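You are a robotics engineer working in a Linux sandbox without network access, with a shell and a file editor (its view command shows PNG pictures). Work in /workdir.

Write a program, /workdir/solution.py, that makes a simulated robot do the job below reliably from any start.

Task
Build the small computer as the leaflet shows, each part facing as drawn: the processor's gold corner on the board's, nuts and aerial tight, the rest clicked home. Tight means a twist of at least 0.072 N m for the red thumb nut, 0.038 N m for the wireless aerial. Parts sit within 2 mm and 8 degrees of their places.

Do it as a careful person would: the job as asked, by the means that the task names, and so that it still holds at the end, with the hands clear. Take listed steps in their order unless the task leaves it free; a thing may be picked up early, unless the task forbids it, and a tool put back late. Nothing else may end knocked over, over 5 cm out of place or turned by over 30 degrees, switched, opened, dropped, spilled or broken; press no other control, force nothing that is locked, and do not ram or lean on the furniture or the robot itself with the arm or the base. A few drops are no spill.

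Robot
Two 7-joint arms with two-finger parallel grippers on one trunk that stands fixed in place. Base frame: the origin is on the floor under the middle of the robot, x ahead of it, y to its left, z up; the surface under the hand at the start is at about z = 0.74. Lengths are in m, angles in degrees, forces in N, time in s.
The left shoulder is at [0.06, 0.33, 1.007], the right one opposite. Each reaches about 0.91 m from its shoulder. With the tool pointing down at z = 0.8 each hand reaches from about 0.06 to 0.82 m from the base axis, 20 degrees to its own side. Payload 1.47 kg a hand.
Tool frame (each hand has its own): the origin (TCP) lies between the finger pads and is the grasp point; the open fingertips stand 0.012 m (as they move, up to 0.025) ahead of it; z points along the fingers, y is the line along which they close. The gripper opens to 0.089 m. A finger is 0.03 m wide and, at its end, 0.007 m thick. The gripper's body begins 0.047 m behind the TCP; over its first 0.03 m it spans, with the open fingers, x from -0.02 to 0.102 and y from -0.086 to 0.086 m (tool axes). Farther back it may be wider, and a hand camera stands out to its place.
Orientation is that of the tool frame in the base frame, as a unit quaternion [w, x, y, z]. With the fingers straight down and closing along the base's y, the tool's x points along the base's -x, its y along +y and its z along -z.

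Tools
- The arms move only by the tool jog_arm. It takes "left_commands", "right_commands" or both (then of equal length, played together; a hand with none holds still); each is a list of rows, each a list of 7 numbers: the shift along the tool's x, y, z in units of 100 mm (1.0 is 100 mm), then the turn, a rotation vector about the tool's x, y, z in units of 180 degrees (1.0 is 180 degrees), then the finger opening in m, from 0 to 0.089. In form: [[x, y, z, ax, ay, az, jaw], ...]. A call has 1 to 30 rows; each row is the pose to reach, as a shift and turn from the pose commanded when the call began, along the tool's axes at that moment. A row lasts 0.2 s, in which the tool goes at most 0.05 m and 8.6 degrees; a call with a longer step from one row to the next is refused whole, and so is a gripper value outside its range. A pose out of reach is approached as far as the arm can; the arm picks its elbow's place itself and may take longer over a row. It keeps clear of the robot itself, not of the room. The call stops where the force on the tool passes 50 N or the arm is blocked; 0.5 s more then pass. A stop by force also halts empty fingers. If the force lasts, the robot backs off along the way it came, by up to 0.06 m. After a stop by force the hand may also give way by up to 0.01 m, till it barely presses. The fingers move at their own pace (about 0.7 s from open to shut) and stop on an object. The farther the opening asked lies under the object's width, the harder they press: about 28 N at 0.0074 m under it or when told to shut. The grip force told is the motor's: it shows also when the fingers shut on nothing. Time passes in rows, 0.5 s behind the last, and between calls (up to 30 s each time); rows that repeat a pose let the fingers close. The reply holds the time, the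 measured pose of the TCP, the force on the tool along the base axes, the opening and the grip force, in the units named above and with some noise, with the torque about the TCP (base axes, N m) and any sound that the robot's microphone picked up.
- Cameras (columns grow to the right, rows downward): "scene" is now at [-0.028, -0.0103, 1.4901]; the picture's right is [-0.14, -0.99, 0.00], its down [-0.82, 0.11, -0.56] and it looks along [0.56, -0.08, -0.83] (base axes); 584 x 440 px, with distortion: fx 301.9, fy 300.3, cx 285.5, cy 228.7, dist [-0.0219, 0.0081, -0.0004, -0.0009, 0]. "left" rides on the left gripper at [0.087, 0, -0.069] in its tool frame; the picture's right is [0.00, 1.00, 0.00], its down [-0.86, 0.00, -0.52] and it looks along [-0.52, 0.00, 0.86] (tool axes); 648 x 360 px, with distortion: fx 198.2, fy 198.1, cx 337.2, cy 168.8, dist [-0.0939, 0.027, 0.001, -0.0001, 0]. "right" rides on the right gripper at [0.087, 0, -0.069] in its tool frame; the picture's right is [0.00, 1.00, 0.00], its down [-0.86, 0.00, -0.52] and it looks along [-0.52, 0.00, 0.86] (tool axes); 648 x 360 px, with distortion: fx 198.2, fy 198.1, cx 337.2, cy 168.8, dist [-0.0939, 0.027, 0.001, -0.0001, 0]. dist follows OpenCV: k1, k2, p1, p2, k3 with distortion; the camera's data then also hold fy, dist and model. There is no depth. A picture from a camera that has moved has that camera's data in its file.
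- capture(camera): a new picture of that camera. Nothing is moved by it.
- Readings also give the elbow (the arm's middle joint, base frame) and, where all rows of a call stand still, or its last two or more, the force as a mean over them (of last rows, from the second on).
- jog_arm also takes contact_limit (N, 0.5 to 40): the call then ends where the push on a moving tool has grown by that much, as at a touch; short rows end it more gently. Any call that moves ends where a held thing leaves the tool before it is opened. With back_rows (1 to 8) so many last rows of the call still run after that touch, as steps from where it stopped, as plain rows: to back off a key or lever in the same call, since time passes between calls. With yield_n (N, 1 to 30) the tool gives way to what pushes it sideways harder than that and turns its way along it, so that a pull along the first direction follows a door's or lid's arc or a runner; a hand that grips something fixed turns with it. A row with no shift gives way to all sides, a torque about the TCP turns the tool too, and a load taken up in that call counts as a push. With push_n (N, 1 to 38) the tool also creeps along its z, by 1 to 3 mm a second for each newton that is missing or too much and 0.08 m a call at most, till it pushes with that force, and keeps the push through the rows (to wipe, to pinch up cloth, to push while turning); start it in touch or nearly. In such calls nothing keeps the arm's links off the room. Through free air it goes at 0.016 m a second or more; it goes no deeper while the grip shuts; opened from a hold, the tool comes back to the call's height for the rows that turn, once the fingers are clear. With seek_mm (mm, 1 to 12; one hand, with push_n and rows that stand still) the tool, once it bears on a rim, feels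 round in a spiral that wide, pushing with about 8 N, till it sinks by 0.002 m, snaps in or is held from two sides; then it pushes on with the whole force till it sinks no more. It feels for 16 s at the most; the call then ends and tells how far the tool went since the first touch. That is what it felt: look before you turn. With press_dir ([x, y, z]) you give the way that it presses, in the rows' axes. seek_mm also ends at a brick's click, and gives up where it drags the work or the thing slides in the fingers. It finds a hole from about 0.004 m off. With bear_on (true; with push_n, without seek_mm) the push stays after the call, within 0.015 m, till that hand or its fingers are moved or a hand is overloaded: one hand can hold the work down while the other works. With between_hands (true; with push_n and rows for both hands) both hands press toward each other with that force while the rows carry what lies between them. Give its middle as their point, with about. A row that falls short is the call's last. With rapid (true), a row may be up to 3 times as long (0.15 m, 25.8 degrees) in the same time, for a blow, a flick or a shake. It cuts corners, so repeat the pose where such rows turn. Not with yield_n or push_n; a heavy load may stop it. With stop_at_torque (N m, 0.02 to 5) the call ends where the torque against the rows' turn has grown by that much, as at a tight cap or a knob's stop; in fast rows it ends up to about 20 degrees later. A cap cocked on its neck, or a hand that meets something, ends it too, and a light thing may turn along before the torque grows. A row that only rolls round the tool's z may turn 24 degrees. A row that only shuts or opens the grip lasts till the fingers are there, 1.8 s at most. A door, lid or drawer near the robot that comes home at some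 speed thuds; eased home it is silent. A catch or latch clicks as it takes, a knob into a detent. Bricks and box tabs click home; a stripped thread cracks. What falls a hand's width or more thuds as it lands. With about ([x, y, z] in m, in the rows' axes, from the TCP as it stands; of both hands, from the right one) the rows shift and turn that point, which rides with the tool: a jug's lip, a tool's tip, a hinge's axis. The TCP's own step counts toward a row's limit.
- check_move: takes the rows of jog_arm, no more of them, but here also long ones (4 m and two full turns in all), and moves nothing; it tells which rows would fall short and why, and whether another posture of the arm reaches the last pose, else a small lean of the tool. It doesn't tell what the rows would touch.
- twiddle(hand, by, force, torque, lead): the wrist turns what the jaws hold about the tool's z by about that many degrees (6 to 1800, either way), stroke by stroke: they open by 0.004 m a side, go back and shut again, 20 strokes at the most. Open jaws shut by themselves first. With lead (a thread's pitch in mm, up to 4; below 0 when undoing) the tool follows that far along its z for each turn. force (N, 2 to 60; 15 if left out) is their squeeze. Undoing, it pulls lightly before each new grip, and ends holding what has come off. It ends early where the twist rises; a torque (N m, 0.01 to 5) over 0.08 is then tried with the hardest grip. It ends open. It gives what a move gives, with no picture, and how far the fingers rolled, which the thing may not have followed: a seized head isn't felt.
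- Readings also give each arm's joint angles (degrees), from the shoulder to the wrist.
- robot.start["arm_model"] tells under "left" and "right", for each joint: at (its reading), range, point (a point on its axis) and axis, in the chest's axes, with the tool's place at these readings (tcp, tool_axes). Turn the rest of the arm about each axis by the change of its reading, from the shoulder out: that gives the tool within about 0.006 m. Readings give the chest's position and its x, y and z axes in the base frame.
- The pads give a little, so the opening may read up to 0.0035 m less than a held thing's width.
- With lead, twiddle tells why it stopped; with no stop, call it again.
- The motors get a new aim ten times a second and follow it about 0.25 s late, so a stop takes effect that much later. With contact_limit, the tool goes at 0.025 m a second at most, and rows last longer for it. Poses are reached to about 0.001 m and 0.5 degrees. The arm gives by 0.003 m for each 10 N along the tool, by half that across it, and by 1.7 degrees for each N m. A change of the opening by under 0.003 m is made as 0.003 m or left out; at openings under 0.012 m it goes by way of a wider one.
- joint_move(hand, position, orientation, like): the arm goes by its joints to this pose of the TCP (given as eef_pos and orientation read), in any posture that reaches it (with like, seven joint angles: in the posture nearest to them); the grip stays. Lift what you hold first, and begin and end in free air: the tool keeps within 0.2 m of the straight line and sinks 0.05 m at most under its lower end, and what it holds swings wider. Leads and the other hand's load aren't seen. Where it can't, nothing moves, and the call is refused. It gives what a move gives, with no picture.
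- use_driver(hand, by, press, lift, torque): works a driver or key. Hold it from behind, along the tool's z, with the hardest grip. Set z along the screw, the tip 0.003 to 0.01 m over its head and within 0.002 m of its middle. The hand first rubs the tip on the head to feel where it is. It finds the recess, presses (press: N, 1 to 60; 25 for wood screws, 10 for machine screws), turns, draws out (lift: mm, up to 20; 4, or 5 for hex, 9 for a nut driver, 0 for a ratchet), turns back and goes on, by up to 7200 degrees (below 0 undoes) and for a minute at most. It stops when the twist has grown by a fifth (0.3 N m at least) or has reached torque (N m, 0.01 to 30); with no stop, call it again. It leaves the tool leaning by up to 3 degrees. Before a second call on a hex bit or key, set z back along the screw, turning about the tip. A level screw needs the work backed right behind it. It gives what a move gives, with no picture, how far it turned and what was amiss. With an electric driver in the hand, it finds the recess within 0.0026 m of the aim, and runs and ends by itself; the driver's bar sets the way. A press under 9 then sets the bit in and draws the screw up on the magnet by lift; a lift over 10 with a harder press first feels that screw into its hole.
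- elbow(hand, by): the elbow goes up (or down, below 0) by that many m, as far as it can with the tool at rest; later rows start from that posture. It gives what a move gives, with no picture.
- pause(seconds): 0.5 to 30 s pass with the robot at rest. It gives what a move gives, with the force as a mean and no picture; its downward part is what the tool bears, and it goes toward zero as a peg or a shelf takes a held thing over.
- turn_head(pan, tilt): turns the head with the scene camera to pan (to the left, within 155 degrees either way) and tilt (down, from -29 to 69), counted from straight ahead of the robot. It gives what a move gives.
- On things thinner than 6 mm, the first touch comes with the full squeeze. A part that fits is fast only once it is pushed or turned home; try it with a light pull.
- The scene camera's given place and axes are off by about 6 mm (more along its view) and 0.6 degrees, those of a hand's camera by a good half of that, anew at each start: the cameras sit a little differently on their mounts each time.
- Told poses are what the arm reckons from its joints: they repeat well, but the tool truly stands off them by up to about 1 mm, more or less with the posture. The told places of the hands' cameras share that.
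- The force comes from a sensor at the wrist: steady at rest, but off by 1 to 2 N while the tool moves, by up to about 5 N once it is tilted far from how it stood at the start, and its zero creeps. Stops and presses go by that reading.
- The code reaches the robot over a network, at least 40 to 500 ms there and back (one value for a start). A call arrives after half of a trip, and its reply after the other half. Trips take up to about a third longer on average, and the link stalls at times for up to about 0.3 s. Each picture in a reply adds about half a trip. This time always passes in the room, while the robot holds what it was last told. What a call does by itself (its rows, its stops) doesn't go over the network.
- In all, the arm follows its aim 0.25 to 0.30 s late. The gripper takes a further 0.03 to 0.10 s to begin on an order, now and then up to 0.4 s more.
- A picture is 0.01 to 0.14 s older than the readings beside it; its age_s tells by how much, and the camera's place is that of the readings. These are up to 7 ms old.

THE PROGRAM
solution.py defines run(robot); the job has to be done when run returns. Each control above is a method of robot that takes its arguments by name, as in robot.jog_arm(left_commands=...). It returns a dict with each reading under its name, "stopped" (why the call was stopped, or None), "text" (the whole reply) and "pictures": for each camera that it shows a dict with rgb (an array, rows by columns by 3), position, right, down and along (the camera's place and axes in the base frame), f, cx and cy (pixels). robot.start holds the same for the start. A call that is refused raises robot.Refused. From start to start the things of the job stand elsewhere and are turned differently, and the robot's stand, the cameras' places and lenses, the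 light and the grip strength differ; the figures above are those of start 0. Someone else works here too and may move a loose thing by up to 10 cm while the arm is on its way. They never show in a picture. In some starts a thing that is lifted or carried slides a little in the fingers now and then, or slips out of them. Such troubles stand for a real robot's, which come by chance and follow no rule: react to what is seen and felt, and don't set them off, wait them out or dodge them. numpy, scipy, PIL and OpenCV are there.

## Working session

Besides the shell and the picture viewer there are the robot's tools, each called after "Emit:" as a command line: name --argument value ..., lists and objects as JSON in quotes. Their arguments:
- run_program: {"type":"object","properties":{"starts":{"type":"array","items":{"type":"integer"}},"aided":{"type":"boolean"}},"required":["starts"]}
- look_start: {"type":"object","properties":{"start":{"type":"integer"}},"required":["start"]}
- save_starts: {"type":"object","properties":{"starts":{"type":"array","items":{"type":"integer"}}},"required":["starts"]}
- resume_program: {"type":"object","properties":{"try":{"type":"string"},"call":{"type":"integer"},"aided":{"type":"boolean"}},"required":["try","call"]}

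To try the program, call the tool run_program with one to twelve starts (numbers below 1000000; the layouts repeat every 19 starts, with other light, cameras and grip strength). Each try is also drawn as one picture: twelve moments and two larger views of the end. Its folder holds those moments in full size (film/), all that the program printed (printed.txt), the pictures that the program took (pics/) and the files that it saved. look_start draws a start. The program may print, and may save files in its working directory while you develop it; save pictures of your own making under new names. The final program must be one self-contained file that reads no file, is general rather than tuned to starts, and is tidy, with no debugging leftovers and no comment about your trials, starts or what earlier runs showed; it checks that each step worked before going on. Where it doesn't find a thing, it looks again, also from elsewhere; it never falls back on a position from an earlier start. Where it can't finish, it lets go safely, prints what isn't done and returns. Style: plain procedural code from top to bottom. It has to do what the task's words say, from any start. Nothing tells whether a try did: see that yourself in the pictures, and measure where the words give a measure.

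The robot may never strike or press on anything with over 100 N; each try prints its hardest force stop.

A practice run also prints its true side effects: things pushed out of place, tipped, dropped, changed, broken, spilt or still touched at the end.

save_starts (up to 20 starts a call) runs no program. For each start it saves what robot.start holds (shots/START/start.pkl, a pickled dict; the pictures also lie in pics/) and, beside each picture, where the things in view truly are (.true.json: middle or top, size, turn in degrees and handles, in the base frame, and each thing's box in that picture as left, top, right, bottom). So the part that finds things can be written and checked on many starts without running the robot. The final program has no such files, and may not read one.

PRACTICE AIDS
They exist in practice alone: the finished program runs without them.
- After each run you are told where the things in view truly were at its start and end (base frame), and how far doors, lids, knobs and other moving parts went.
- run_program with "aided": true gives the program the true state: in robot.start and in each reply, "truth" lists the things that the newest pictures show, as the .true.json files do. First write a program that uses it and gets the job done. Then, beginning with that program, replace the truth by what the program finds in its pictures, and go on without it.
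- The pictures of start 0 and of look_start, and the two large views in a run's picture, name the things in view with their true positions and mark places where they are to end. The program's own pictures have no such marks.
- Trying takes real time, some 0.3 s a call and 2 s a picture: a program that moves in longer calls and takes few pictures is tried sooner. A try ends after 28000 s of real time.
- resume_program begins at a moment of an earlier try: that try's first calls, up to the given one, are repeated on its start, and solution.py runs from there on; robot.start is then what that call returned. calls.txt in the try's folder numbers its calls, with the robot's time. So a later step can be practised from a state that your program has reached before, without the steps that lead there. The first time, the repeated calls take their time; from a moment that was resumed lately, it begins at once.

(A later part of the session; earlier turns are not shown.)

Emit:
run_program --starts '[0,1,2,4,5,6,7,8,9]' --aided true

```text
start 0: the program ran to its end; ended at 81 s after 55 calls; force stops 0; side effects: none; picture: runs/009_start0/film.png
truly, at the start (base frame, m): open computer frame middle [0.423, -0.074, 0.757], turned -99.0 degrees; blue mainboard middle [0.532, 0.18, 0.781], turned -90.0 degrees; new processor middle [0.372, -0.255, 0.756], turned -90.0 degrees; black spacer middle [0.381, 0.104, 0.747], turned 161.0 degrees; black spacer middle [0.479, 0.293, 0.747], turned -15.0 degrees; black spacer middle [0.366, 0.357, 0.747], turned 0.0 degrees; red thumb nut middle [0.348, 0.253, 0.746], turned -136.0 degrees; red thumb nut middle [0.522, 0.294, 0.746], turned -5.0 degrees; red thumb nut middle [0.601, 0.029, 0.746], turned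 -34.0 degrees; red thumb nut middle [0.42, 0.339, 0.746], turned -136.0 degrees; short memory module middle [0.463, -0.285, 0.761], turned -90.0 degrees; short memory module middle [0.509, -0.285, 0.761], turned -90.0 degrees; finned heat sink middle [0.391, -0.359, 0.757], turned -157.0 degrees; small cooling fan middle [0.373, -0.505, 0.747], turned -104.0 degrees; yellow power module middle [0.575, -0.265, 0.764], turned -90.0 degrees; red graphics card middle [0.655, -0.145, 0.747], turned 87.0 degrees
truly, at the end (base frame, m): open computer frame middle [0.423, -0.074, 0.757], turned -99.0 degrees; blue mainboard middle [0.532, 0.18, 0.781], turned -90.0 degrees; new processor middle [0.372, -0.255, 0.756], turned -90.0 degrees; black spacer middle [0.381, 0.104, 0.747], turned 161.0 degrees; black spacer middle [0.479, 0.293, 0.747], turned -15.0 degrees; black spacer middle [0.366, 0.357, 0.747], turned 0.0 degrees; red thumb nut middle [0.348, 0.253, 0.746], turned -136.0 degrees; red thumb nut middle [0.522, 0.294, 0.746], turned -5.0 degrees; red thumb nut middle [0.601, 0.029, 0.746], turned -34.0 degrees; red thumb nut middle [0.42, 0.339, 0.746], turned -136.0 degrees; short memory module middle [0.463, -0.285, 0.761], turned -90.0 degrees; short memory module middle [0.509, -0.285, 0.761], turned -90.0 degrees; finned heat sink middle [0.391, -0.359, 0.757], turned -157.0 degrees; small cooling fan middle [0.373, -0.505, 0.747], turned -104.0 degrees; yellow power module middle [0.575, -0.265, 0.764], turned -90.0 degrees; red graphics card middle [0.655, -0.145, 0.747], turned 87.0 degrees
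left 7.0 [ 330.  320. 1050.] [ 90. -20.  -0.] easy 177.0 [170.0, -350.0] [ 0.03  0.5  -0.09  0.12  0.11 -0.23] None
left 9.5 [ 560.  320. 1050.] [ 90. -20.   0.] easy 172.0 [70.0, -300.0] [ 0.87 -0.2   0.53 -0.04  0.03  0.24] None
left 11.9 [ 560.   50. 1050.] [ 90. -20.   0.] easy 142.0 [100.0, -270.0] [-0.49  0.    0.46 -0.15  0.03 -0.11] None
left 14.3 [ 330.   50. 1050.] [ 90. -20.   0.] easy 127.0 [180.0, -270.0] [-0.71  0.    0.49 -0.15  0.03 -0.11] None
left 19.5 [423. -74. 870.] [-3.  0.  0.] easy 117.0 [40.0, -350.0] [-0.66  0.84  0.   -0.    0.   -0.2 ] None
left 22.4 [423. -74. 900.] [ 57. -21.  14.] easy 126.0 [70.0, -290.0] [ 0.96  0.54 -0.1  -0.04 -0.04  0.18] None
left 25.4 [423. -74. 850.] [117.  -0.   0.] easy 117.0 [160.0, -230.0] [ 0.14 -0.49  0.3  -0.2   0.12 -0.23] None
left 28.4 [423. -74. 900.] [177.  -1. -25.] easy 110.0 [240.0, -160.0] [-0.23  0.23 -0.66 -0.02  0.18 -0.01] None
left 31.3 [423. -74. 870.] [237.  -0.   0.] easy 117.0 [280.0, -110.0] [-0.23  0.39  0.4   0.11 -0.2  -0.03] None
left 32.9 [445. -40. 795.] [237.   0.   0.] easy 121.0 [310.0, -110.0] [ 1.28 -0.38 -0.1   0.15  0.21  0.07] None
right 44.5 [ 330. -320. 1050.] [-90.  20.   0.] easy -177.0 [350.0, -160.0] [ 0.97  0.3  -0.92  0.22  0.2  -0.29] None
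right 46.9 [ 560. -320. 1050.] [-90.  20.  -0.] easy -172.0 [270.0, -130.0] [-1.14  0.3  -0.95 -0.16  0.2  -0.03] None
right 49.5 [ 560.  -50. 1050.] [-90.  20.  -0.] easy -142.0 [240.0, -150.0] [-0.17  0.9   1.64 -0.01  0.03  0.08] None
right 51.9 [ 330.  -50. 1050.] [-90.  20.  -0.] easy -127.0 [240.0, -180.0] [ 0.26  0.   -0.44 -0.12 -0.21  0.23] None
right 59.5 [423. -74. 870.] [-250.    0.    0.] easy -130.0 [70.0, -280.0] [-0.53  0.87  0.7  -0.23 -0.12  0.08] None
right 62.5 [423. -74. 900.] [-190.   -4.  -25.] easy -121.0 [90.0, -260.0] [ 0.51 -0.61  0.35  0.05  0.16  0.08] None
right 65.5 [423. -74. 850.] [-130.    0.    0.] easy -130.0 [190.0, -160.0] [-0.15 -0.65 -0.5   0.21  0.1  -0.12] None
right 68.4 [423. -74. 900.] [-70.  23.   8.] easy -141.0 [280.0, -70.0] [-0.31 -0.13  0.52 -0.12 -0.29  0.15] None
right 71.4 [423. -74. 870.] [-10.  -0.   0.] easy -130.0 [310.0, -30.0] [-0.29  0.66 -0.1   0.26  0.32 -0.05] None
right 73.0 [384. -67. 795.] [-9.  0. -0.] easy -126.0 [350.0, -40.0] [ 0.23 -0.36  0.   -0.36 -0.2  -0.4 ] None

start 1: the program ran to its end; ended at 78 s after 54 calls; force stops 0; side effects: none; picture: runs/009_start1/film.png
truly, at the start (base frame, m): open computer frame middle [0.422, 0.055, 0.757], turned -8.0 degrees; blue mainboard middle [0.432, 0.33, 0.781], turned -90.0 degrees; new processor middle [0.272, -0.105, 0.756], turned -90.0 degrees; black spacer middle [0.482, 0.201, 0.747], turned 69.0 degrees; black spacer middle [0.266, 0.198, 0.747], turned 71.0 degrees; black spacer middle [0.31, 0.472, 0.747], turned -108.0 degrees; black spacer middle [0.309, 0.237, 0.747], turned -13.0 degrees; red thumb nut middle [0.229, 0.134, 0.746], turned -45.0 degrees; red thumb nut middle [0.202, 0.013, 0.746], turned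 -127.0 degrees; red thumb nut middle [0.243, 0.326, 0.746], turned -36.0 degrees; red thumb nut middle [0.211, 0.4, 0.746], turned 8.0 degrees; short memory module middle [0.363, -0.135, 0.761], turned -90.0 degrees; short memory module middle [0.409, -0.135, 0.761], turned -90.0 degrees; finned heat sink middle [0.45, -0.404, 0.757], turned 113.0 degrees; small cooling fan middle [0.28, -0.387, 0.747], turned -3.0 degrees; yellow power module middle [0.475, -0.115, 0.764], turned -90.0 degrees
truly, at the end (base frame, m): open computer frame middle [0.422, 0.055, 0.757], turned -8.0 degrees; blue mainboard middle [0.432, 0.33, 0.781], turned -90.0 degrees; new processor middle [0.272, -0.105, 0.756], turned -90.0 degrees; black spacer middle [0.482, 0.201, 0.747], turned 69.0 degrees; black spacer middle [0.266, 0.198, 0.747], turned 71.0 degrees; black spacer middle [0.31, 0.472, 0.747], turned -108.0 degrees; black spacer middle [0.309, 0.237, 0.747], turned -13.0 degrees; red thumb nut middle [0.229, 0.134, 0.746], turned -45.0 degrees; red thumb nut middle [0.202, 0.013, 0.746], turned -127.0 degrees; red thumb nut middle [0.243, 0.326, 0.746], turned -36.0 degrees; red thumb nut middle [0.211, 0.4, 0.746], turned 8.0 degrees; short memory module middle [0.363, -0.135, 0.761], turned -90.0 degrees; short memory module middle [0.409, -0.135, 0.761], turned -90.0 degrees; finned heat sink middle [0.45, -0.404, 0.757], turned 113.0 degrees; small cooling fan middle [0.28, -0.387, 0.747], turned -3.0 degrees; yellow power module middle [0.475, -0.115, 0.764], turned -90.0 degrees
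left 7.0 [ 330.  320. 1050.] [ 90. -20.  -0.] easy 177.0 [160.0, -350.0] [0.17 0.1  0.7  0.13 0.2  0.19] None
left 9.2 [ 560.  320. 1050.] [ 90. -20.   0.] easy 172.0 [70.0, -280.0] [-0.54 -0.3   0.02 -0.31  0.03 -0.14] None
left 11.7 [ 560.   50. 1050.] [ 90. -20.  -0.] easy 142.0 [100.0, -250.0] [-0.56 -0.2   0.97  0.09 -0.05 -0.07] None
left 14.0 [ 330.   50. 1050.] [ 90. -20.  -0.] easy 127.0 [180.0, -270.0] [-0.55 -0.2   0.33  0.09 -0.05 -0.07] None
left 18.8 [422.  55. 870.] [ 8.  0. -0.] easy 128.0 [40.0, -310.0] [ 0.11 -0.09  0.    0.01 -0.11  0.1 ] None
left 21.7 [422.  55. 900.] [ 68. -23.  10.] easy 138.0 [60.0, -280.0] [-0.51 -0.35 -0.02 -0.16 -0.07 -0.13] None
left 24.6 [422.  55. 850.] [128.  -0.  -0.] easy 128.0 [160.0, -190.0] [ 0.86  1.17  0.1  -0.    0.26 -0.12] None
left 27.5 [422.  55. 900.] [188.   3. -25.] easy 119.0 [260.0, -90.0] [-0.03 -0.92 -0.12 -0.2   0.11 -0.02] None
left 30.4 [422.  55. 870.] [248.   0.   0.] easy 128.0 [280.0, -70.0] [-0.46  0.19 -0.4   0.1   0.06  0.21] None
left 31.9 [437.  92. 795.] [248.   0.   0.] easy 133.0 [320.0, -80.0] [ 0.72 -0.    0.7   0.19  0.13 -0.21] None
right 43.8 [ 330. -320. 1050.] [-90.  20.   0.] easy -177.0 [350.0, -160.0] [ 0.34 -0.4   1.4   0.09 -0.21 -0.07] None
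right 46.1 [ 560. -320. 1050.] [-90.  20.   0.] easy -172.0 [270.0, -130.0] [-0.18  0.6  -1.55  0.04 -0.13 -0.24] None
right 48.6 [ 560.  -50. 1050.] [-90.  20.   0.] easy -142.0 [240.0, -150.0] [ 0.06  0.7   0.13 -0.    0.04  0.  ] None
right 51.0 [ 330.  -50. 1050.] [-90.  20.  -0.] easy -127.0 [240.0, -180.0] [ 0.64  0.3   0.87 -0.04 -0.13  0.24] None
right 57.5 [422.  55. 870.] [-238.    0.   -0.] easy -118.0 [110.0, -280.0] [ 0.53  0.09 -0.1   0.14 -0.21 -0.08] None
right 60.4 [422.  55. 900.] [-178.    1.  -25.] easy -111.0 [160.0, -250.0] [-0.13 -0.71 -0.61 -0.21  0.18 -0.28] None
right 63.2 [422.  55. 850.] [-118.    0.    0.] easy -118.0 [230.0, -170.0] [-0.   -0.    0.6   0.14  0.22  0.07] None
right 66.1 [422.  55. 900.] [-58.  21.  13.] easy -127.0 [280.0, -70.0] [ 0.78  0.54 -0.52 -0.   -0.02  0.15] None
right 69.0 [422.  55. 870.] [ 2. -0.  0.] easy -118.0 [350.0, -40.0] [-0.28 -0.61  0.9   0.34  0.23 -0.07] None
right 70.5 [382.  54. 795.] [ 2.  0. -0.] easy -115.0 [350.0, -80.0] [ 0.32 -0.06  0.3  -0.11 -0.23  0.04] None

start 2: the program ran to its end; ended at 78 s after 55 calls; force stops 0; side effects: none; picture: runs/009_start2/film.png
truly, at the start (base frame, m): open computer frame middle [0.454, -0.025, 0.757], turned -95.0 degrees; blue mainboard middle [0.532, 0.23, 0.781], turned -90.0 degrees; new processor middle [0.372, -0.205, 0.756], turned -90.0 degrees; black spacer middle [0.592, -0.117, 0.747], turned 119.0 degrees; black spacer middle [0.416, 0.424, 0.747], turned -86.0 degrees; black spacer middle [0.382, 0.254, 0.747], turned -164.0 degrees; black spacer middle [0.408, 0.299, 0.747], turned 125.0 degrees; red thumb nut middle [0.526, 0.41, 0.746], turned 167.0 degrees; red thumb nut middle [0.337, 0.382, 0.746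], turned -95.0 degrees; red thumb nut middle [0.413, 0.153, 0.746], turned 153.0 degrees; red thumb nut middle [0.376, 0.143, 0.746], turned -146.0 degrees; short memory module middle [0.463, -0.235, 0.761], turned -90.0 degrees; short memory module middle [0.509, -0.235, 0.761], turned -90.0 degrees; finned heat sink middle [0.377, -0.388, 0.757], turned 12.0 degrees; small cooling fan middle [0.476, -0.536, 0.747], turned -90.0 degrees; yellow power module middle [0.575, -0.215, 0.764], turned -90.0 degrees
truly, at the end (base frame, m): open computer frame middle [0.454, -0.025, 0.757], turned -95.0 degrees; blue mainboard middle [0.532, 0.23, 0.781], turned -90.0 degrees; new processor middle [0.372, -0.205, 0.756], turned -90.0 degrees; black spacer middle [0.592, -0.117, 0.747], turned 119.0 degrees; black spacer middle [0.416, 0.424, 0.747], turned -86.0 degrees; black spacer middle [0.382, 0.254, 0.747], turned -164.0 degrees; black spacer middle [0.408, 0.299, 0.747], turned 125.0 degrees; red thumb nut middle [0.526, 0.41, 0.746], turned 167.0 degrees; red thumb nut middle [0.337, 0.382, 0.746], turned -95.0 degrees; red thumb nut middle [0.413, 0.153, 0.746], turned 153.0 degrees; red thumb nut middle [0.376, 0.143, 0.746], turned -146.0 degrees; short memory module middle [0.463, -0.235, 0.761], turned -90.0 degrees; short memory module middle [0.509, -0.235, 0.761], turned -90.0 degrees; finned heat sink middle [0.377, -0.388, 0.757], turned 12.0 degrees; small cooling fan middle [0.476, -0.536, 0.747], turned -90.0 degrees; yellow power module middle [0.575, -0.215, 0.764], turned -90.0 degrees
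left 6.8 [ 330.  320. 1050.] [ 90. -20.   0.] easy 177.0 [160.0, -350.0] [-0.19  0.4  -0.07 -0.01  0.03  0.08] None
left 9.0 [ 560.  320. 1050.] [ 90. -20.   0.] easy 172.0 [130.0, -270.0] [-1.16 -0.3  -0.32  0.    0.04 -0.  ] None
left 11.5 [ 560.   50. 1050.] [ 90. -20.   0.] easy 142.0 [150.0, -240.0] [ 1.02  0.4   1.01 -0.08 -0.22 -0.01] None
left 13.8 [ 330.   50. 1050.] [ 90. -20.  -0.] easy 127.0 [180.0, -240.0] [-0.36 -0.5   0.4   0.01 -0.13 -0.08] None
left 18.6 [454. -25. 870.] [ 3. -0.  0.] easy 123.0 [30.0, -350.0] [-0.14  0.79  0.5  -0.01  0.23  0.23] None
left 21.5 [454. -25. 900.] [ 63. -22.  11.] easy 132.0 [60.0, -300.0] [ 0.74 -0.36 -0.43  0.02 -0.21 -0.13] None
left 24.3 [454. -25. 850.] [123.  -0.  -0.] easy 123.0 [150.0, -230.0] [ 0.39 -0.23 -0.1   0.05  0.1  -0.15] None
left 27.2 [454. -25. 900.] [183.   1. -25.] easy 116.0 [240.0, -60.0] [-0.5  -0.93 -0.23 -0.22  0.07  0.11] None
left 30.1 [454. -25. 870.] [243.  -0.  -0.] easy 123.0 [270.0, -110.0] [ 0.    0.45  0.3  -0.32  0.08  0.05] None
left 31.5 [472.  11. 795.] [243.  -0.   0.] easy 127.0 [270.0, -120.0] [-0.6  -0.67  0.2   0.28 -0.23  0.05] None
right 42.8 [ 330. -320. 1050.] [-90.  20.   0.] easy -177.0 [350.0, -170.0] [ 0.41  0.5   1.21  0.07 -0.37  0.09] None
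right 45.1 [ 560. -320. 1050.] [-90.  20.   0.] easy -172.0 [310.0, -60.0] [-1.25  0.5  -0.67  0.13  0.04  0.19] None
right 47.6 [ 560.  -50. 1050.] [-90.  20.  -0.] easy -142.0 [270.0, -90.0] [ 0.47 -0.8   0.17 -0.17 -0.13  0.05] None
right 50.0 [ 330.  -50. 1050.] [-90.  20.   0.] easy -127.0 [240.0, -180.0] [-0.58  0.5  -0.74 -0.    0.04  0.  ] None
right 57.4 [454. -25. 870.] [-247.   -0.    0.] easy -127.0 [80.0, -280.0] [ 0.71  0.62  0.   -0.    0.   -0.1 ] None
right 60.2 [454. -25. 900.] [-187.   -3.  -25.] easy -119.0 [100.0, -250.0] [ 0.12 -0.63  0.28  0.28 -0.26  0.08] None
right 63.1 [454. -25. 850.] [-127.   -0.    0.] easy -127.0 [230.0, -160.0] [-0.14 -0.02 -0.1  -0.   -0.26 -0.08] None
right 65.9 [454. -25. 900.] [-67.  23.   9.] easy -137.0 [280.0, -70.0] [ 0.44 -0.2  -0.24 -0.31 -0.24 -0.04] None
right 68.8 [454. -25. 870.] [-7.  0.  0.] easy -127.0 [350.0, -40.0] [-0.07  0.21  0.5   0.01  0.11  0.2 ] None
right 70.2 [414. -20. 795.] [-7.  0.  0.] easy -124.0 [350.0, -50.0] [ 1.04  0.12 -0.5  -0.11  0.12 -0.15] None

start 4: the program ran to its end; ended at 78 s after 54 calls; force stops 0; side effects: none; picture: runs/009_start4/film.png
truly, at the start (base frame, m): open computer frame middle [0.452, 0.004, 0.757], turned -6.0 degrees; blue mainboard middle [0.532, 0.28, 0.781], turned -90.0 degrees; new processor middle [0.372, -0.155, 0.756], turned -90.0 degrees; black spacer middle [0.476, 0.393, 0.747], turned -25.0 degrees; black spacer middle [0.362, 0.483, 0.747], turned 170.0 degrees; black spacer middle [0.643, 0.228, 0.747], turned 40.0 degrees; black spacer middle [0.428, 0.419, 0.747], turned -136.0 degrees; red thumb nut middle [0.343, 0.151, 0.746], turned 23.0 degrees; red thumb nut middle [0.591, 0.15, 0.746], turned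 10.0 degrees; red thumb nut middle [0.38, 0.167, 0.746], turned -81.0 degrees; red thumb nut middle [0.396, 0.263, 0.746], turned -70.0 degrees; short memory module middle [0.463, -0.185, 0.761], turned -90.0 degrees; short memory module middle [0.509, -0.185, 0.761], turned -90.0 degrees; finned heat sink middle [0.498, -0.457, 0.757], turned -156.0 degrees; small cooling fan middle [0.384, -0.429, 0.747], turned -83.0 degrees; yellow power module middle [0.575, -0.165, 0.764], turned -90.0 degrees
truly, at the end (base frame, m): open computer frame middle [0.452, 0.004, 0.757], turned -6.0 degrees; blue mainboard middle [0.532, 0.28, 0.781], turned -90.0 degrees; new processor middle [0.372, -0.155, 0.756], turned -90.0 degrees; red thumb nut middle [0.343, 0.151, 0.746], turned 23.0 degrees; red thumb nut middle [0.38, 0.167, 0.746], turned -81.0 degrees; red thumb nut middle [0.396, 0.263, 0.746], turned -70.0 degrees; short memory module middle [0.463, -0.185, 0.761], turned -90.0 degrees; short memory module middle [0.509, -0.185, 0.761], turned -90.0 degrees; finned heat sink middle [0.498, -0.457, 0.757], turned -156.0 degrees; small cooling fan middle [0.384, -0.429, 0.747], turned -83.0 degrees; yellow power module middle [0.575, -0.165, 0.764], turned -90.0 degrees; red graphics card middle [0.358, -0.249, 0.747], turned 172.0 degrees; slim system drive middle [0.507, -0.348, 0.794], turned -90.0 degrees; wireless aerial middle [0.587, -0.22, 0.796], turned -90.0 degrees
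left 7.0 [ 330.  320. 1050.] [ 90. -20.  -0.] easy 177.0 [160.0, -350.0] [-0.26  0.6   0.12  0.07 -0.05  0.09] None
left 9.5 [ 560.  320. 1050.] [ 90. -20.   0.] easy 172.0 [60.0, -310.0] [-0.41 -0.4  -0.04 -0.15  0.03 -0.11] None
left 12.0 [ 560.   50. 1050.] [ 90. -20.   0.] easy 142.0 [90.0, -270.0] [ 0.2   0.2  -0.25 -0.15  0.03 -0.11] None
left 14.4 [ 330.   50. 1050.] [ 90. -20.  -0.] easy 127.0 [180.0, -240.0] [-0.75  0.    0.9   0.07 -0.05  0.09] None
left 19.4 [452.   4. 870.] [ 5.  0. -0.] easy 125.0 [30.0, -350.0] [-0.09  1.    0.9   0.02 -0.34 -0.02] None
left 22.3 [452.   4. 900.] [ 65. -23.  11.] easy 135.0 [60.0, -300.0] [ 0.47 -0.31 -0.55 -0.4   0.    0.1 ] None
left 25.3 [452.   4. 850.] [125.  -0.  -0.] easy 125.0 [150.0, -230.0] [ 0.22  0.03  0.3   0.16  0.31 -0.08] None
left 28.2 [452.   4. 900.] [185.   2. -25.] easy 118.0 [240.0, -60.0] [ 0.12 -0.12 -0.71  0.11 -0.15  0.11] None
left 31.1 [452.   4. 870.] [245.   0.  -0.] easy 125.0 [270.0, -110.0] [0.43 0.46 0.7  0.03 0.16 0.  ] None
left 32.6 [469.  40. 795.] [246.  -0.  -0.] easy 130.0 [270.0, -120.0] [-0.63  0.13  0.1  -0.13 -0.22 -0.35] None
right 44.0 [ 330. -320. 1050.] [-90.  20.  -0.] easy -177.0 [350.0, -170.0] [ 0.85 -0.9  -0.01 -0.04 -0.21 -0.25] None
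right 46.3 [ 560. -320. 1050.] [-90.  20.   0.] easy -172.0 [300.0, -70.0] [ 0.57 -0.4   1.06  0.04 -0.13 -0.24] None
right 48.6 [ 560.  -50. 1050.] [-90.  20.   0.] easy -142.0 [270.0, -100.0] [ 0.71  0.9  -1.66  0.02  0.28  0.33] None
right 50.9 [ 330.  -50. 1050.] [-90.  20.  -0.] easy -127.0 [270.0, -180.0] [-1.91  0.   -0.59 -0.04 -0.05 -0.25] None
right 57.6 [452.   4. 870.] [-244.    0.   -0.] easy -125.0 [80.0, -290.0] [ 0.09  0.27 -0.2   0.19 -0.12 -0.14] None
right 60.5 [452.   4. 900.] [-185.   -2.  -25.] easy -117.0 [100.0, -250.0] [-0.05 -0.58 -0.47 -0.22  0.21  0.32] None
right 63.3 [452.   4. 850.] [-124.    0.    0.] easy -125.0 [200.0, -170.0] [-0.11 -0.16  0.6   0.26  0.01 -0.11] None
right 66.2 [452.   4. 900.] [-65.  23.  10.] easy -134.0 [280.0, -70.0] [ 0.13  0.31  0.17 -0.3   0.05  0.01] None
right 69.1 [452.   4. 870.] [-4. -0.  0.] easy -125.0 [320.0, -50.0] [-0.41 -0.17 -0.8   0.24  0.33 -0.33] None
right 70.6 [412.   7. 795.] [-4. -0. -0.] easy -121.0 [350.0, -80.0] [ 0.2  -0.4   0.6   0.22 -0.12 -0.21] None

start 5: the program ran to its end; ended at 79 s after 54 calls; force stops 0; side effects: none; picture: runs/009_start5/film.png
truly, at the start (base frame, m): open computer frame middle [0.375, 0.066, 0.757], turned -180.0 degrees; blue mainboard middle [0.482, 0.28, 0.781], turned -90.0 degrees; new processor middle [0.322, -0.155, 0.756], turned -90.0 degrees; black spacer middle [0.334, 0.305, 0.747], turned 115.0 degrees; black spacer middle [0.332, 0.251, 0.747], turned 82.0 degrees; black spacer middle [0.544, 0.051, 0.747], turned -32.0 degrees; black spacer middle [0.285, 0.264, 0.747], turned 67.0 degrees; red thumb nut middle [0.307, 0.361, 0.746], turned -73.0 degrees; red thumb nut middle [0.374, 0.288, 0.746], turned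 57.0 degrees; red thumb nut middle [0.417, 0.408, 0.746], turned -106.0 degrees; red thumb nut middle [0.483, 0.393, 0.746], turned 99.0 degrees; short memory module middle [0.413, -0.185, 0.761], turned -90.0 degrees; short memory module middle [0.459, -0.185, 0.761], turned -90.0 degrees; finned heat sink middle [0.326, -0.402, 0.757], turned -141.0 degrees; small cooling fan middle [0.344, -0.264, 0.747], turned -84.0 degrees; yellow power module middle [0.525, -0.165, 0.764], turned -90.0 degrees
truly, at the end (base frame, m): open computer frame middle [0.375, 0.066, 0.757], turned -180.0 degrees; blue mainboard middle [0.482, 0.28, 0.781], turned -90.0 degrees; new processor middle [0.322, -0.155, 0.756], turned -90.0 degrees; black spacer middle [0.334, 0.305, 0.747], turned 115.0 degrees; black spacer middle [0.332, 0.251, 0.747], turned 82.0 degrees; black spacer middle [0.544, 0.051, 0.747], turned -32.0 degrees; black spacer middle [0.285, 0.264, 0.747], turned 67.0 degrees; red thumb nut middle [0.307, 0.361, 0.746], turned -73.0 degrees; red thumb nut middle [0.374, 0.288, 0.746], turned 57.0 degrees; red thumb nut middle [0.417, 0.408, 0.746], turned -106.0 degrees; red thumb nut middle [0.483, 0.393, 0.746], turned 99.0 degrees; short memory module middle [0.413, -0.185, 0.761], turned -90.0 degrees; short memory module middle [0.459, -0.185, 0.761], turned -90.0 degrees; finned heat sink middle [0.326, -0.402, 0.757], turned -141.0 degrees; small cooling fan middle [0.344, -0.264, 0.747], turned -84.0 degrees; yellow power module middle [0.525, -0.165, 0.764], turned -90.0 degrees
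left 7.2 [ 330.  320. 1050.] [ 90. -20.  -0.] easy 177.0 [160.0, -350.0] [ 0.36  0.3  -0.4   0.15 -0.13  0.11] None
left 9.5 [ 560.  320. 1050.] [ 90. -20.   0.] easy 172.0 [70.0, -280.0] [-0.9  -0.5   1.59 -0.12 -0.13 -0.27] None
left 12.0 [ 560.   50. 1050.] [ 90. -20.  -0.] easy 142.0 [100.0, -250.0] [ 0.84  0.8  -1.72  0.02  0.28  0.33] None
left 14.4 [ 330.   50. 1050.] [ 90. -20.   0.] easy 127.0 [180.0, -270.0] [-0.28  0.8  -0.1  -0.09 -0.05  0.07] None
left 19.3 [375.  66. 870.] [ 5.  0. -0.] easy 125.0 [40.0, -310.0] [-0.02  0.2   0.2   0.01 -0.23 -0.01] None
left 22.2 [375.  66. 900.] [ 65. -23.  11.] easy 137.0 [70.0, -280.0] [ 0.28 -1.47  0.13  0.09  0.41  0.08] None
left 25.1 [375.  66. 850.] [125.   0.  -0.] easy 125.0 [160.0, -190.0] [-1.07  0.47 -0.4   0.15 -0.21  0.21] None
left 28.0 [375.  66. 900.] [185.   2. -25.] easy 115.0 [260.0, -160.0] [ 0.54  0.05  0.25  0.23 -0.    0.27] None
left 30.9 [375.  66. 870.] [245.  -0.   0.] easy 125.0 [280.0, -70.0] [-0.26 -0.32  0.    0.03 -0.25 -0.22] None
left 32.5 [392. 102. 795.] [245.   0.   0.] easy 131.0 [280.0, -70.0] [ 0.28 -0.44  0.   -0.    0.   -0.22] None
right 44.0 [ 330. -320. 1050.] [-90.  20.   0.] easy -177.0 [350.0, -170.0] [ 0.32  0.1   0.86  0.35 -0.3  -0.1 ] None
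right 46.4 [ 560. -320. 1050.] [-90.  20.  -0.] easy -172.0 [310.0, -70.0] [-1.23  0.4  -0.13 -0.04  0.03  0.24] None
right 48.9 [ 560.  -50. 1050.] [-90.  20.   0.] easy -142.0 [270.0, -90.0] [ 0.39 -1.2  -0.5   0.04 -0.05  0.25] None
right 51.2 [ 330.  -50. 1050.] [-90.  20.   0.] easy -127.0 [240.0, -180.0] [-1.82  0.6   0.61 -0.    0.2   0.  ] None
right 57.7 [375.  66. 870.] [-233.   -0.   -0.] easy -114.0 [80.0, -280.0] [ 0.28 -0.04  0.4   0.05  0.1  -0.27] None
right 60.6 [375.  66. 900.] [-174.    3.  -25.] easy -106.0 [100.0, -250.0] [-0.02  0.08 -0.45  0.04  0.24  0.16] None
right 63.7 [375.  66. 850.] [-114.   -0.    0.] easy -114.0 [230.0, -160.0] [-0.28  0.12 -0.4   0.09 -0.35  0.33] None
right 66.6 [375.  66. 900.] [-53.  20.  15.] easy -123.0 [280.0, -70.0] [-0.16 -0.08  0.48 -0.13  0.21 -0.45] None
right 69.5 [375.  66. 870.] [ 7. -0. -0.] easy -114.0 [320.0, -40.0] [ 0.21 -0.08 -0.1   0.23  0.01 -0.15] None
right 71.0 [335.  61. 795.] [6. 0. 0.] easy -110.0 [350.0, -50.0] [ 0.34  0.17  0.   -0.12  0.11  0.54] None

start 6: the program ran to its end; ended at 79 s after 54 calls; force stops 0; side effects: none; picture: runs/009_start6/film.png
truly, at the start (base frame, m): open computer frame middle [0.438, 0.14, 0.757], turned -84.0 degrees; blue mainboard middle [0.482, 0.38, 0.781], turned -90.0 degrees; new processor middle [0.322, -0.055, 0.756], turned -90.0 degrees; black spacer middle [0.357, 0.313, 0.747], turned -129.0 degrees; black spacer middle [0.294, 0.196, 0.747], turned 42.0 degrees; black spacer middle [0.6, 0.331, 0.747], turned 2.0 degrees; black spacer middle [0.259, 0.285, 0.747], turned -65.0 degrees; red thumb nut middle [0.6, 0.192, 0.746], turned -35.0 degrees; red thumb nut middle [0.642, 0.408, 0.746], turned 19.0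 degrees; red thumb nut middle [0.289, 0.481, 0.746], turned -79.0 degrees; red thumb nut middle [0.299, 0.358, 0.746], turned -33.0 degrees; short memory module middle [0.413, -0.085, 0.761], turned -90.0 degrees; short memory module middle [0.459, -0.085, 0.761], turned -90.0 degrees; finned heat sink middle [0.292, -0.353, 0.757], turned 87.0 degrees; small cooling fan middle [0.382, -0.317, 0.747], turned 14.0 degrees; yellow power module middle [0.525, -0.065, 0.764], turned -90.0 degrees
truly, at the end (base frame, m): open computer frame middle [0.438, 0.14, 0.757], turned -84.0 degrees; blue mainboard middle [0.482, 0.38, 0.781], turned -90.0 degrees; new processor middle [0.322, -0.055, 0.756], turned -90.0 degrees; black spacer middle [0.357, 0.313, 0.747], turned -129.0 degrees; black spacer middle [0.294, 0.196, 0.747], turned 42.0 degrees; black spacer middle [0.6, 0.331, 0.747], turned 2.0 degrees; black spacer middle [0.259, 0.285, 0.747], turned -65.0 degrees; red thumb nut middle [0.6, 0.192, 0.746], turned -35.0 degrees; red thumb nut middle [0.642, 0.408, 0.746], turned 19.0 degrees; red thumb nut middle [0.289, 0.481, 0.746], turned -79.0 degrees; red thumb nut middle [0.299, 0.358, 0.746], turned -33.0 degrees; short memory module middle [0.413, -0.085, 0.761], turned -90.0 degrees; short memory module middle [0.459, -0.085, 0.761], turned -90.0 degrees; finned heat sink middle [0.292, -0.353, 0.757], turned 87.0 degrees; small cooling fan middle [0.382, -0.317, 0.747], turned 14.0 degrees; yellow power module middle [0.525, -0.065, 0.764], turned -90.0 degrees
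left 6.8 [ 330.  320. 1050.] [ 90. -20.  -0.] easy 177.0 [160.0, -350.0] [ 0.24  0.    0.51  0.01 -0.13 -0.08] None
left 9.2 [ 560.  320. 1050.] [ 90. -20.   0.] easy 172.0 [70.0, -310.0] [-0.31 -0.4  -0.32 -0.09 -0.05  0.07] None
left 11.7 [ 560.   50. 1050.] [ 90. -20.   0.] easy 142.0 [90.0, -270.0] [ 1.17 -0.1  -1.17  0.    0.04 -0.  ] None
left 14.1 [ 330.   50. 1050.] [ 90. -20.  -0.] easy 127.0 [180.0, -240.0] [-0.71  0.3   0.49  0.01  0.03 -0.08] None
left 18.6 [438. 140. 870.] [19. -0. -0.] easy 138.0 [80.0, -310.0] [-0.35  0.1   0.2   0.11  0.02 -0.22] None
left 21.6 [438. 140. 900.] [ 78. -24.   5.] easy 150.0 [130.0, -280.0] [ 0.14 -0.75  0.06 -0.15 -0.03  0.34] None
left 24.5 [438. 140. 850.] [139.   0.  -0.] easy 138.0 [150.0, -230.0] [-0.03  0.56  0.5   0.19  0.17 -0.21] None
left 27.4 [438. 140. 900.] [198.   8. -23.] easy 129.0 [270.0, -90.0] [ 0.44 -0.1  -0.12  0.   -0.44  0.06] None
left 30.4 [438. 140. 870.] [258.   0.  -1.] easy 138.0 [280.0, -70.0] [ 0.2   0.47 -0.4  -0.47  0.21  0.08] None
left 31.9 [446. 179. 795.] [258.   0.   0.] easy 144.0 [270.0, -120.0] [ 0.32 -1.09  0.6   0.16 -0.02  0.01] None
right 44.2 [ 330. -320. 1050.] [-90.  20.   0.] easy -177.0 [350.0, -160.0] [ 0.49 -0.2  -0.46  0.17 -0.13 -0.05] None
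right 46.7 [ 560. -320. 1050.] [-90.  20.  -0.] easy -172.0 [280.0, -70.0] [-0.79  0.3  -0.18 -0.12 -0.05  0.23] None
right 49.2 [ 560.  -50. 1050.] [-90.  20.  -0.] easy -142.0 [250.0, -100.0] [ 1.03 -1.1  -0.48 -0.24  0.28 -0.04] None
right 51.6 [ 330.  -50. 1050.] [-90.  20.   0.] easy -127.0 [270.0, -180.0] [-1.33  0.3  -1.02  0.2  -0.13 -0.21] None
right 58.1 [438. 140. 870.] [-234.    0.   -0.] easy -114.0 [80.0, -310.0] [-0.17 -1.12  0.2   0.41  0.05  0.09] None
right 61.1 [438. 140. 900.] [-173.    3.  -25.] easy -108.0 [110.0, -260.0] [-0.16  0.45 -0.73  0.23 -0.13 -0.33] None
right 64.0 [438. 140. 850.] [-114.    0.    0.] easy -114.0 [220.0, -190.0] [ 0.36  0.06 -0.1   0.1   0.06  0.18] None
right 66.9 [438. 140. 900.] [-54.  20.  15.] easy -122.0 [270.0, -120.0] [ 0.06 -0.16  0.14  0.04 -0.16  0.01] None
right 69.9 [438. 140. 870.] [6. 0. 0.] easy -114.0 [320.0, -70.0] [-0.18 -0.22  0.7  -0.13  0.22  0.12] None
right 71.4 [398. 136. 795.] [ 6. -0. -0.] easy -111.0 [340.0, -80.0] [-0.29  0.18  0.1   0.13 -0.22  0.12] None

start 7: the program ran to its end; ended at 82 s after 55 calls; force stops 0; side effects: none; picture: runs/009_start7/film.png
truly, at the start (base frame, m): open computer frame middle [0.504, 0.021, 0.757], turned 95.0 degrees; blue mainboard middle [0.482, 0.28, 0.781], turned -90.0 degrees; new processor middle [0.322, -0.155, 0.756], turned -90.0 degrees; black spacer middle [0.341, -0.088, 0.747], turned 39.0 degrees; black spacer middle [0.286, 0.214, 0.747], turned -92.0 degrees; black spacer middle [0.412, 0.408, 0.747], turned 11.0 degrees; black spacer middle [0.283, 0.252, 0.747], turned -31.0 degrees; red thumb nut middle [0.333, 0.001, 0.746], turned 125.0 degrees; red thumb nut middle [0.332, 0.223, 0.746], turned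 173.0 degrees; red thumb nut middle [0.291, 0.356, 0.746], turned -63.0 degrees; red thumb nut middle [0.306, 0.151, 0.746], turned 96.0 degrees; short memory module middle [0.413, -0.185, 0.761], turned -90.0 degrees; short memory module middle [0.459, -0.185, 0.761], turned -90.0 degrees; finned heat sink middle [0.363, -0.338, 0.758], turned -1.0 degrees; small cooling fan middle [0.476, -0.466, 0.747], turned 98.0 degrees; yellow power module middle [0.525, -0.165, 0.764], turned -90.0 degrees
truly, at the end (base frame, m): open computer frame middle [0.504, 0.021, 0.757], turned 95.0 degrees; blue mainboard middle [0.482, 0.28, 0.781], turned -90.0 degrees; new processor middle [0.322, -0.155, 0.756], turned -90.0 degrees; black spacer middle [0.341, -0.088, 0.747], turned 39.0 degrees; black spacer middle [0.286, 0.214, 0.747], turned -92.0 degrees; black spacer middle [0.412, 0.408, 0.747], turned 11.0 degrees; black spacer middle [0.283, 0.252, 0.747], turned -31.0 degrees; red thumb nut middle [0.333, 0.001, 0.746], turned 125.0 degrees; red thumb nut middle [0.332, 0.223, 0.746], turned 173.0 degrees; red thumb nut middle [0.291, 0.356, 0.746], turned -63.0 degrees; red thumb nut middle [0.306, 0.151, 0.746], turned 96.0 degrees; short memory module middle [0.413, -0.185, 0.761], turned -90.0 degrees; short memory module middle [0.459, -0.185, 0.761], turned -90.0 degrees; finned heat sink middle [0.363, -0.338, 0.758], turned -1.0 degrees; small cooling fan middle [0.476, -0.466, 0.747], turned 98.0 degrees; yellow power module middle [0.525, -0.165, 0.764], turned -90.0 degrees
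left 7.0 [ 330.  320. 1050.] [ 90. -20.  -0.] easy 177.0 [170.0, -350.0] [-0.5   0.4  -0.08  0.01 -0.13 -0.08] None
left 9.4 [ 560.  320. 1050.] [ 90. -20.   0.] easy 172.0 [70.0, -280.0] [ 0.05 -0.1   0.44 -0.09 -0.05  0.07] None
left 11.7 [ 560.   50. 1050.] [ 90. -20.   0.] easy 142.0 [100.0, -250.0] [ 1.38 -0.1  -0.88  0.    0.2  -0.  ] None
left 14.1 [ 330.   50. 1050.] [ 90. -20.   0.] easy 127.0 [180.0, -270.0] [-1.01 -0.4  -0.15  0.    0.2  -0.  ] None
left 18.8 [504.  21. 870.] [10. -0. -0.] easy 130.0 [40.0, -350.0] [ 0.21 -0.06  0.2   0.13 -0.22 -0.05] None
left 21.7 [504.  21. 900.] [ 70. -23.   9.] easy 139.0 [70.0, -290.0] [-0.08 -0.38 -0.15 -0.21  0.01  0.07] None
left 24.7 [504.  21. 850.] [130.  -0.  -0.] easy 130.0 [160.0, -230.0] [-0.37 -0.18  0.1  -0.06  0.15 -0.04] None
left 27.6 [504.  21. 900.] [190.   4. -25.] easy 123.0 [250.0, -160.0] [-0.21  0.18  0.12 -0.02  0.17 -0.07] None
left 30.5 [504.  21. 870.] [250.   0.   0.] easy 130.0 [280.0, -110.0] [-0.39  0.67 -0.3   0.19  0.13 -0.2 ] None
left 32.1 [518.  59. 795.] [250.  -0.  -0.] easy 134.0 [310.0, -110.0] [ 0.67 -0.43  0.3  -0.09 -0.07  0.37] None
right 44.1 [ 330. -320. 1050.] [-90.  20.  -0.] easy -177.0 [350.0, -160.0] [ 0.5   1.2   0.39 -0.25 -0.21  0.04] None
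right 47.3 [ 560. -320. 1050.] [-90.  20.  -0.] easy -172.0 [310.0, -60.0] [-0.6  -0.6  -1.28 -0.08  0.12 -0.01] None
right 49.9 [ 560.  -50. 1050.] [-90.  20.  -0.] easy -142.0 [270.0, -90.0] [-0.4   0.4   0.81 -0.08 -0.04 -0.01] None
right 53.0 [ 330.  -50. 1050.] [-90.  20.   0.] easy -127.0 [240.0, -180.0] [ 1.21  0.3  -0.41  0.09 -0.05 -0.07] None
right 60.7 [504.  21. 870.] [-247.   -0.    0.] easy -127.0 [100.0, -290.0] [-0.79  1.07  0.3  -0.25  0.03  0.07] None
right 63.7 [504.  21. 900.] [-187.   -3.  -25.] easy -120.0 [160.0, -250.0] [-0.11 -0.6   0.06  0.09 -0.02 -0.08] None
right 66.6 [504.  21. 850.] [-127.   -0.    0.] easy -127.0 [220.0, -190.0] [-0.06  0.42 -0.1   0.05 -0.1   0.1 ] None
right 69.5 [504.  21. 900.] [-66.  23.  10.] easy -135.0 [290.0, -80.0] [-0.06 -0.18  0.31 -0.2   0.21 -0.38] None
right 72.5 [504.  21. 870.] [-7. -0.  0.] easy -127.0 [340.0, -50.0] [-0.48 -0.65 -0.4   0.24  0.1   0.09] None
right 74.0 [464.  26. 795.] [-7.  0. -0.] easy -124.0 [340.0, -80.0] [ 1.01  0.24 -0.1  -0.12 -0.11 -0.02] None

start 8: the program ran to its end; ended at 105 s after 54 calls; force stops 0; side effects: none; picture: runs/009_start8/film.png
truly, at the start (base frame, m): open computer frame middle [0.382, 0.125, 0.757], turned -90.0 degrees; blue mainboard middle [0.432, 0.38, 0.781], turned -90.0 degrees; new processor middle [0.272, -0.055, 0.756], turned -90.0 degrees; black spacer middle [0.514, 0.2, 0.747], turned -100.0 degrees; black spacer middle [0.241, 0.171, 0.747], turned 150.0 degrees; black spacer middle [0.255, 0.059, 0.747], turned 66.0 degrees; black spacer middle [0.222, 0.219, 0.747], turned 11.0 degrees; red thumb nut middle [0.562, 0.15, 0.746], turned -8.0 degrees; red thumb nut middle [0.309, 0.301, 0.746], turned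 -88.0 degrees; red thumb nut middle [0.228, 0.116, 0.746], turned 168.0 degrees; red thumb nut middle [0.301, 0.506, 0.746], turned -95.0 degrees; short memory module middle [0.363, -0.085, 0.761], turned -90.0 degrees; short memory module middle [0.409, -0.085, 0.761], turned -90.0 degrees; finned heat sink middle [0.588, -0.167, 0.757], turned 147.0 degrees; small cooling fan middle [0.477, -0.331, 0.747], turned 103.0 degrees; yellow power module middle [0.475, -0.065, 0.764], turned -90.0 degrees
truly, at the end (base frame, m): open computer frame middle [0.382, 0.125, 0.757], turned -90.0 degrees; blue mainboard middle [0.432, 0.38, 0.781], turned -90.0 degrees; new processor middle [0.272, -0.055, 0.756], turned -90.0 degrees; black spacer middle [0.514, 0.2, 0.747], turned -100.0 degrees; black spacer middle [0.241, 0.171, 0.747], turned 150.0 degrees; black spacer middle [0.255, 0.059, 0.747], turned 66.0 degrees; black spacer middle [0.222, 0.219, 0.747], turned 11.0 degrees; red thumb nut middle [0.562, 0.15, 0.746], turned -8.0 degrees; red thumb nut middle [0.309, 0.301, 0.746], turned -88.0 degrees; red thumb nut middle [0.228, 0.116, 0.746], turned 168.0 degrees; red thumb nut middle [0.301, 0.506, 0.746], turned -95.0 degrees; short memory module middle [0.363, -0.085, 0.761], turned -90.0 degrees; short memory module middle [0.409, -0.085, 0.761], turned -90.0 degrees; finned heat sink middle [0.588, -0.167, 0.757], turned 147.0 degrees; small cooling fan middle [0.477, -0.331, 0.747], turned 103.0 degrees; yellow power module middle [0.475, -0.065, 0.764], turned -90.0 degrees
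left 7.7 [ 330.  320. 1050.] [ 90. -20.   0.] easy 177.0 [160.0, -350.0] [-0.59 -0.3  -0.43 -0.2  -0.13  0.21] None
left 11.0 [ 560.  320. 1050.] [ 90. -20.  -0.] easy 172.0 [70.0, -300.0] [-0.66  0.2  -0.24  0.08  0.28  0.01] None
left 14.5 [ 560.   50. 1050.] [ 90. -20.  -0.] easy 142.0 [100.0, -260.0] [-0.   -1.    1.17  0.01 -0.13 -0.08] None
left 17.7 [ 330.   50. 1050.] [ 90. -20.  -0.] easy 127.0 [180.0, -270.0] [ 0.45  0.3  -0.37  0.03  0.04 -0.16] None
left 23.8 [382. 125. 870.] [13. -0.  0.] easy 133.0 [80.0, -310.0] [ 0.65 -0.16  0.5   0.1   0.13 -0.11] None
left 27.6 [382. 125. 900.] [ 72. -24.   7.] easy 145.0 [140.0, -280.0] [ 0.53  0.35 -0.63  0.05  0.02  0.36] None
left 31.5 [382. 125. 850.] [132.  -0.   0.] easy 133.0 [160.0, -190.0] [-0.74 -0.68  0.2  -0.1   0.05  0.06] None
left 35.5 [382. 125. 900.] [193.   6. -24.] easy 122.0 [270.0, -160.0] [-0.2   0.76 -0.21  0.24 -0.24 -0.24] None
left 39.5 [382. 125. 870.] [252.   0.  -0.] easy 133.0 [320.0, -70.0] [ 0.03  0.1   0.1  -0.18  0.44  0.08] None
left 42.0 [394. 163. 795.] [252.  -0.  -0.] easy 138.0 [270.0, -70.0] [-0.08 -0.1   0.5  -0.09 -0.07  0.18] None
right 57.6 [ 330. -320. 1050.] [-90.  20.   0.] easy -177.0 [350.0, -160.0] [-0.24 -1.4   0.66  0.04 -0.29 -0.24] None
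right 60.9 [ 560. -320. 1050.] [-90.  20.   0.] easy -172.0 [280.0, -70.0] [ 0.05  0.8   0.44  0.04 -0.29 -0.24] None
right 64.3 [ 560.  -50. 1050.] [-90.  20.   0.] easy -142.0 [250.0, -100.0] [ 1.62  0.7  -1.54  0.18  0.44  0.36] None
right 67.5 [ 330.  -50. 1050.] [-90.  20.  -0.] easy -127.0 [270.0, -180.0] [-1.55 -0.5   0.18 -0.21  0.12 -0.2 ] None
right 75.3 [382. 125. 870.] [-230.    0.    0.] easy -110.0 [70.0, -310.0] [-0.58 -0.09  0.5  -0.05 -0.1  -0.23] None
right 79.1 [382. 125. 900.] [-171.    4.  -25.] easy -103.0 [100.0, -260.0] [ 0.85  0.32 -0.27  0.09  0.06  0.45] None
right 83.0 [382. 125. 850.] [-110.   -0.   -0.] easy -110.0 [190.0, -190.0] [ 0.01 -0.54  0.1  -0.12 -0.22 -0.34] None
right 86.9 [382. 125. 900.] [-51.  20.  16.] easy -119.0 [270.0, -130.0] [-0.6   0.49 -0.28 -0.29  0.11  0.36] None
right 90.8 [382. 125. 870.] [10.  0. -0.] easy -110.0 [310.0, -70.0] [ 0.33  0.46  0.3   0.01 -0.11 -0.16] None
right 93.3 [343. 118. 795.] [10. -0. -0.] easy -107.0 [340.0, -80.0] [ 1.02 -0.79 -0.4   0.11  0.01 -0.04] None

start 9: the program ran to its end; ended at 104 s after 54 calls; force stops 0; side effects: none; picture: runs/009_start9/film.png
truly, at the start (base frame, m): open computer frame middle [0.382, -0.025, 0.757], turned -90.0 degrees; blue mainboard middle [0.432, 0.23, 0.781], turned -90.0 degrees; new processor middle [0.272, -0.205, 0.756], turned -90.0 degrees; black spacer middle [0.392, 0.364, 0.747], turned -93.0 degrees; black spacer middle [0.306, 0.15, 0.747], turned 46.0 degrees; black spacer middle [0.302, 0.336, 0.747], turned 25.0 degrees; black spacer middle [0.256, 0.228, 0.747], turned 165.0 degrees; red thumb nut middle [0.422, 0.125, 0.746], turned -96.0 degrees; red thumb nut middle [0.518, 0.147, 0.746], turned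 58.0 degrees; red thumb nut middle [0.54, 0.251, 0.746], turned -86.0 degrees; red thumb nut middle [0.3, 0.286, 0.746], turned 30.0 degrees; short memory module middle [0.363, -0.235, 0.761], turned -90.0 degrees; short memory module middle [0.409, -0.235, 0.761], turned -90.0 degrees; finned heat sink middle [0.233, -0.358, 0.757], turned 147.0 degrees; small cooling fan middle [0.427, -0.501, 0.747], turned -60.0 degrees; yellow power module middle [0.475, -0.215, 0.764], turned -90.0 degrees
truly, at the end (base frame, m): open computer frame middle [0.382, -0.025, 0.757], turned -90.0 degrees; blue mainboard middle [0.432, 0.23, 0.781], turned -90.0 degrees; new processor middle [0.272, -0.205, 0.756], turned -90.0 degrees; black spacer middle [0.306, 0.15, 0.747], turned 46.0 degrees; black spacer middle [0.302, 0.336, 0.747], turned 25.0 degrees; red thumb nut middle [0.422, 0.125, 0.746], turned -96.0 degrees; red thumb nut middle [0.3, 0.286, 0.746], turned 30.0 degrees; short memory module middle [0.363, -0.235, 0.761], turned -90.0 degrees; short memory module middle [0.409, -0.235, 0.761], turned -90.0 degrees; finned heat sink middle [0.233, -0.358, 0.757], turned 147.0 degrees; small cooling fan middle [0.427, -0.501, 0.747], turned -60.0 degrees; yellow power module middle [0.475, -0.215, 0.764], turned -90.0 degrees; red graphics card middle [0.552, -0.358, 0.749], turned 0.0 degrees; slim system drive middle [0.407, -0.398, 0.794], turned -90.0 degrees; wireless aerial middle [0.487, -0.27, 0.796], turned -90.0 degrees
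left 7.4 [ 330.  320. 1050.] [ 90. -20.   0.] easy 177.0 [160.0, -350.0] [-0.4   0.1  -0.36 -0.09 -0.05  0.07] None
left 10.7 [ 560.  320. 1050.] [ 90. -20.   0.] easy 172.0 [70.0, -280.0] [-0.79  0.3   0.99 -0.07 -0.05 -0.09] None
left 14.1 [ 560.   50. 1050.] [ 90. -20.   0.] easy 142.0 [100.0, -250.0] [ 0.7  -0.5  -1.34 -0.09 -0.05  0.07] None
left 17.5 [ 330.   50. 1050.] [ 90. -20.  -0.] easy 127.0 [180.0, -270.0] [ 0.23  0.    0.83  0.08 -0.04  0.01] None
left 24.0 [382. -25. 870.] [-3.  0. -0.] easy 117.0 [40.0, -350.0] [-0.87  0.54 -0.2  -0.23 -0.22 -0.27] None
left 27.9 [382. -25. 900.] [ 57. -21.  14.] easy 127.0 [70.0, -280.0] [ 0.04 -0.08 -0.2  -0.    0.02  0.19] None
left 31.8 [382. -25. 850.] [117.   0.  -0.] easy 117.0 [160.0, -200.0] [-0.18  0.36  0.2   0.14 -0.22 -0.02] None
left 35.6 [382. -25. 900.] [177.  -1. -25.] easy 109.0 [250.0, -90.0] [-0.59  0.13 -0.38 -0.2  -0.04 -0.02] None
left 39.5 [382. -25. 870.] [237.   0.   0.] easy 117.0 [280.0, -70.0] [ 0.94  0.35  0.4  -0.    0.   -0.02] None
left 42.0 [404.   9. 795.] [237.  -0.  -0.] easy 122.0 [320.0, -110.0] [-0.25 -0.15  0.1  -0.1  -0.05 -0.02] None
right 57.3 [ 330. -320. 1050.] [-90.  20.  -0.] easy -177.0 [350.0, -160.0] [-0.27 -0.2   0.75 -0.05 -0.22 -0.17] None
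right 60.5 [ 560. -320. 1050.] [-90.  20.  -0.] easy -172.0 [270.0, -130.0] [ 0.18  0.5  -0.79 -0.23  0.11 -0.12] None
right 64.2 [ 560.  -50. 1050.] [-90.  20.   0.] easy -142.0 [240.0, -150.0] [-0.27 -0.3   0.75  0.09 -0.05 -0.07] None
right 67.5 [ 330.  -50. 1050.] [-90.  20.   0.] easy -127.0 [240.0, -180.0] [ 0.53 -0.1  -0.87  0.07 -0.05  0.09] None
right 75.5 [382. -25. 870.] [-242.   -0.    0.] easy -122.0 [70.0, -280.0] [ 1.15  0.4   0.1  -0.1   0.06  0.04] None
right 79.4 [382. -25. 900.] [-181.   -1.  -25.] easy -113.0 [90.0, -260.0] [-0.73 -0.18 -0.34 -0.09  0.18 -0.16] None
right 83.3 [382. -25. 850.] [-122.    0.    0.] easy -122.0 [190.0, -160.0] [ 0.05  0.09 -0.1   0.2   0.11  0.04] None
right 87.2 [382. -25. 900.] [-62.  22.  12.] easy -133.0 [280.0, -60.0] [ 0.35  0.46  0.27  0.01 -0.14  0.03] None
right 91.0 [382. -25. 870.] [-1.  0. -0.] easy -122.0 [310.0, -40.0] [-0.12 -0.6   0.2  -0.23 -0.11 -0.29] None
right 93.5 [342. -24. 795.] [-2. -0.  0.] easy -118.0 [350.0, -40.0] [ 0.71 -0.3  -0.1   0.34 -0.    0.39] None
```

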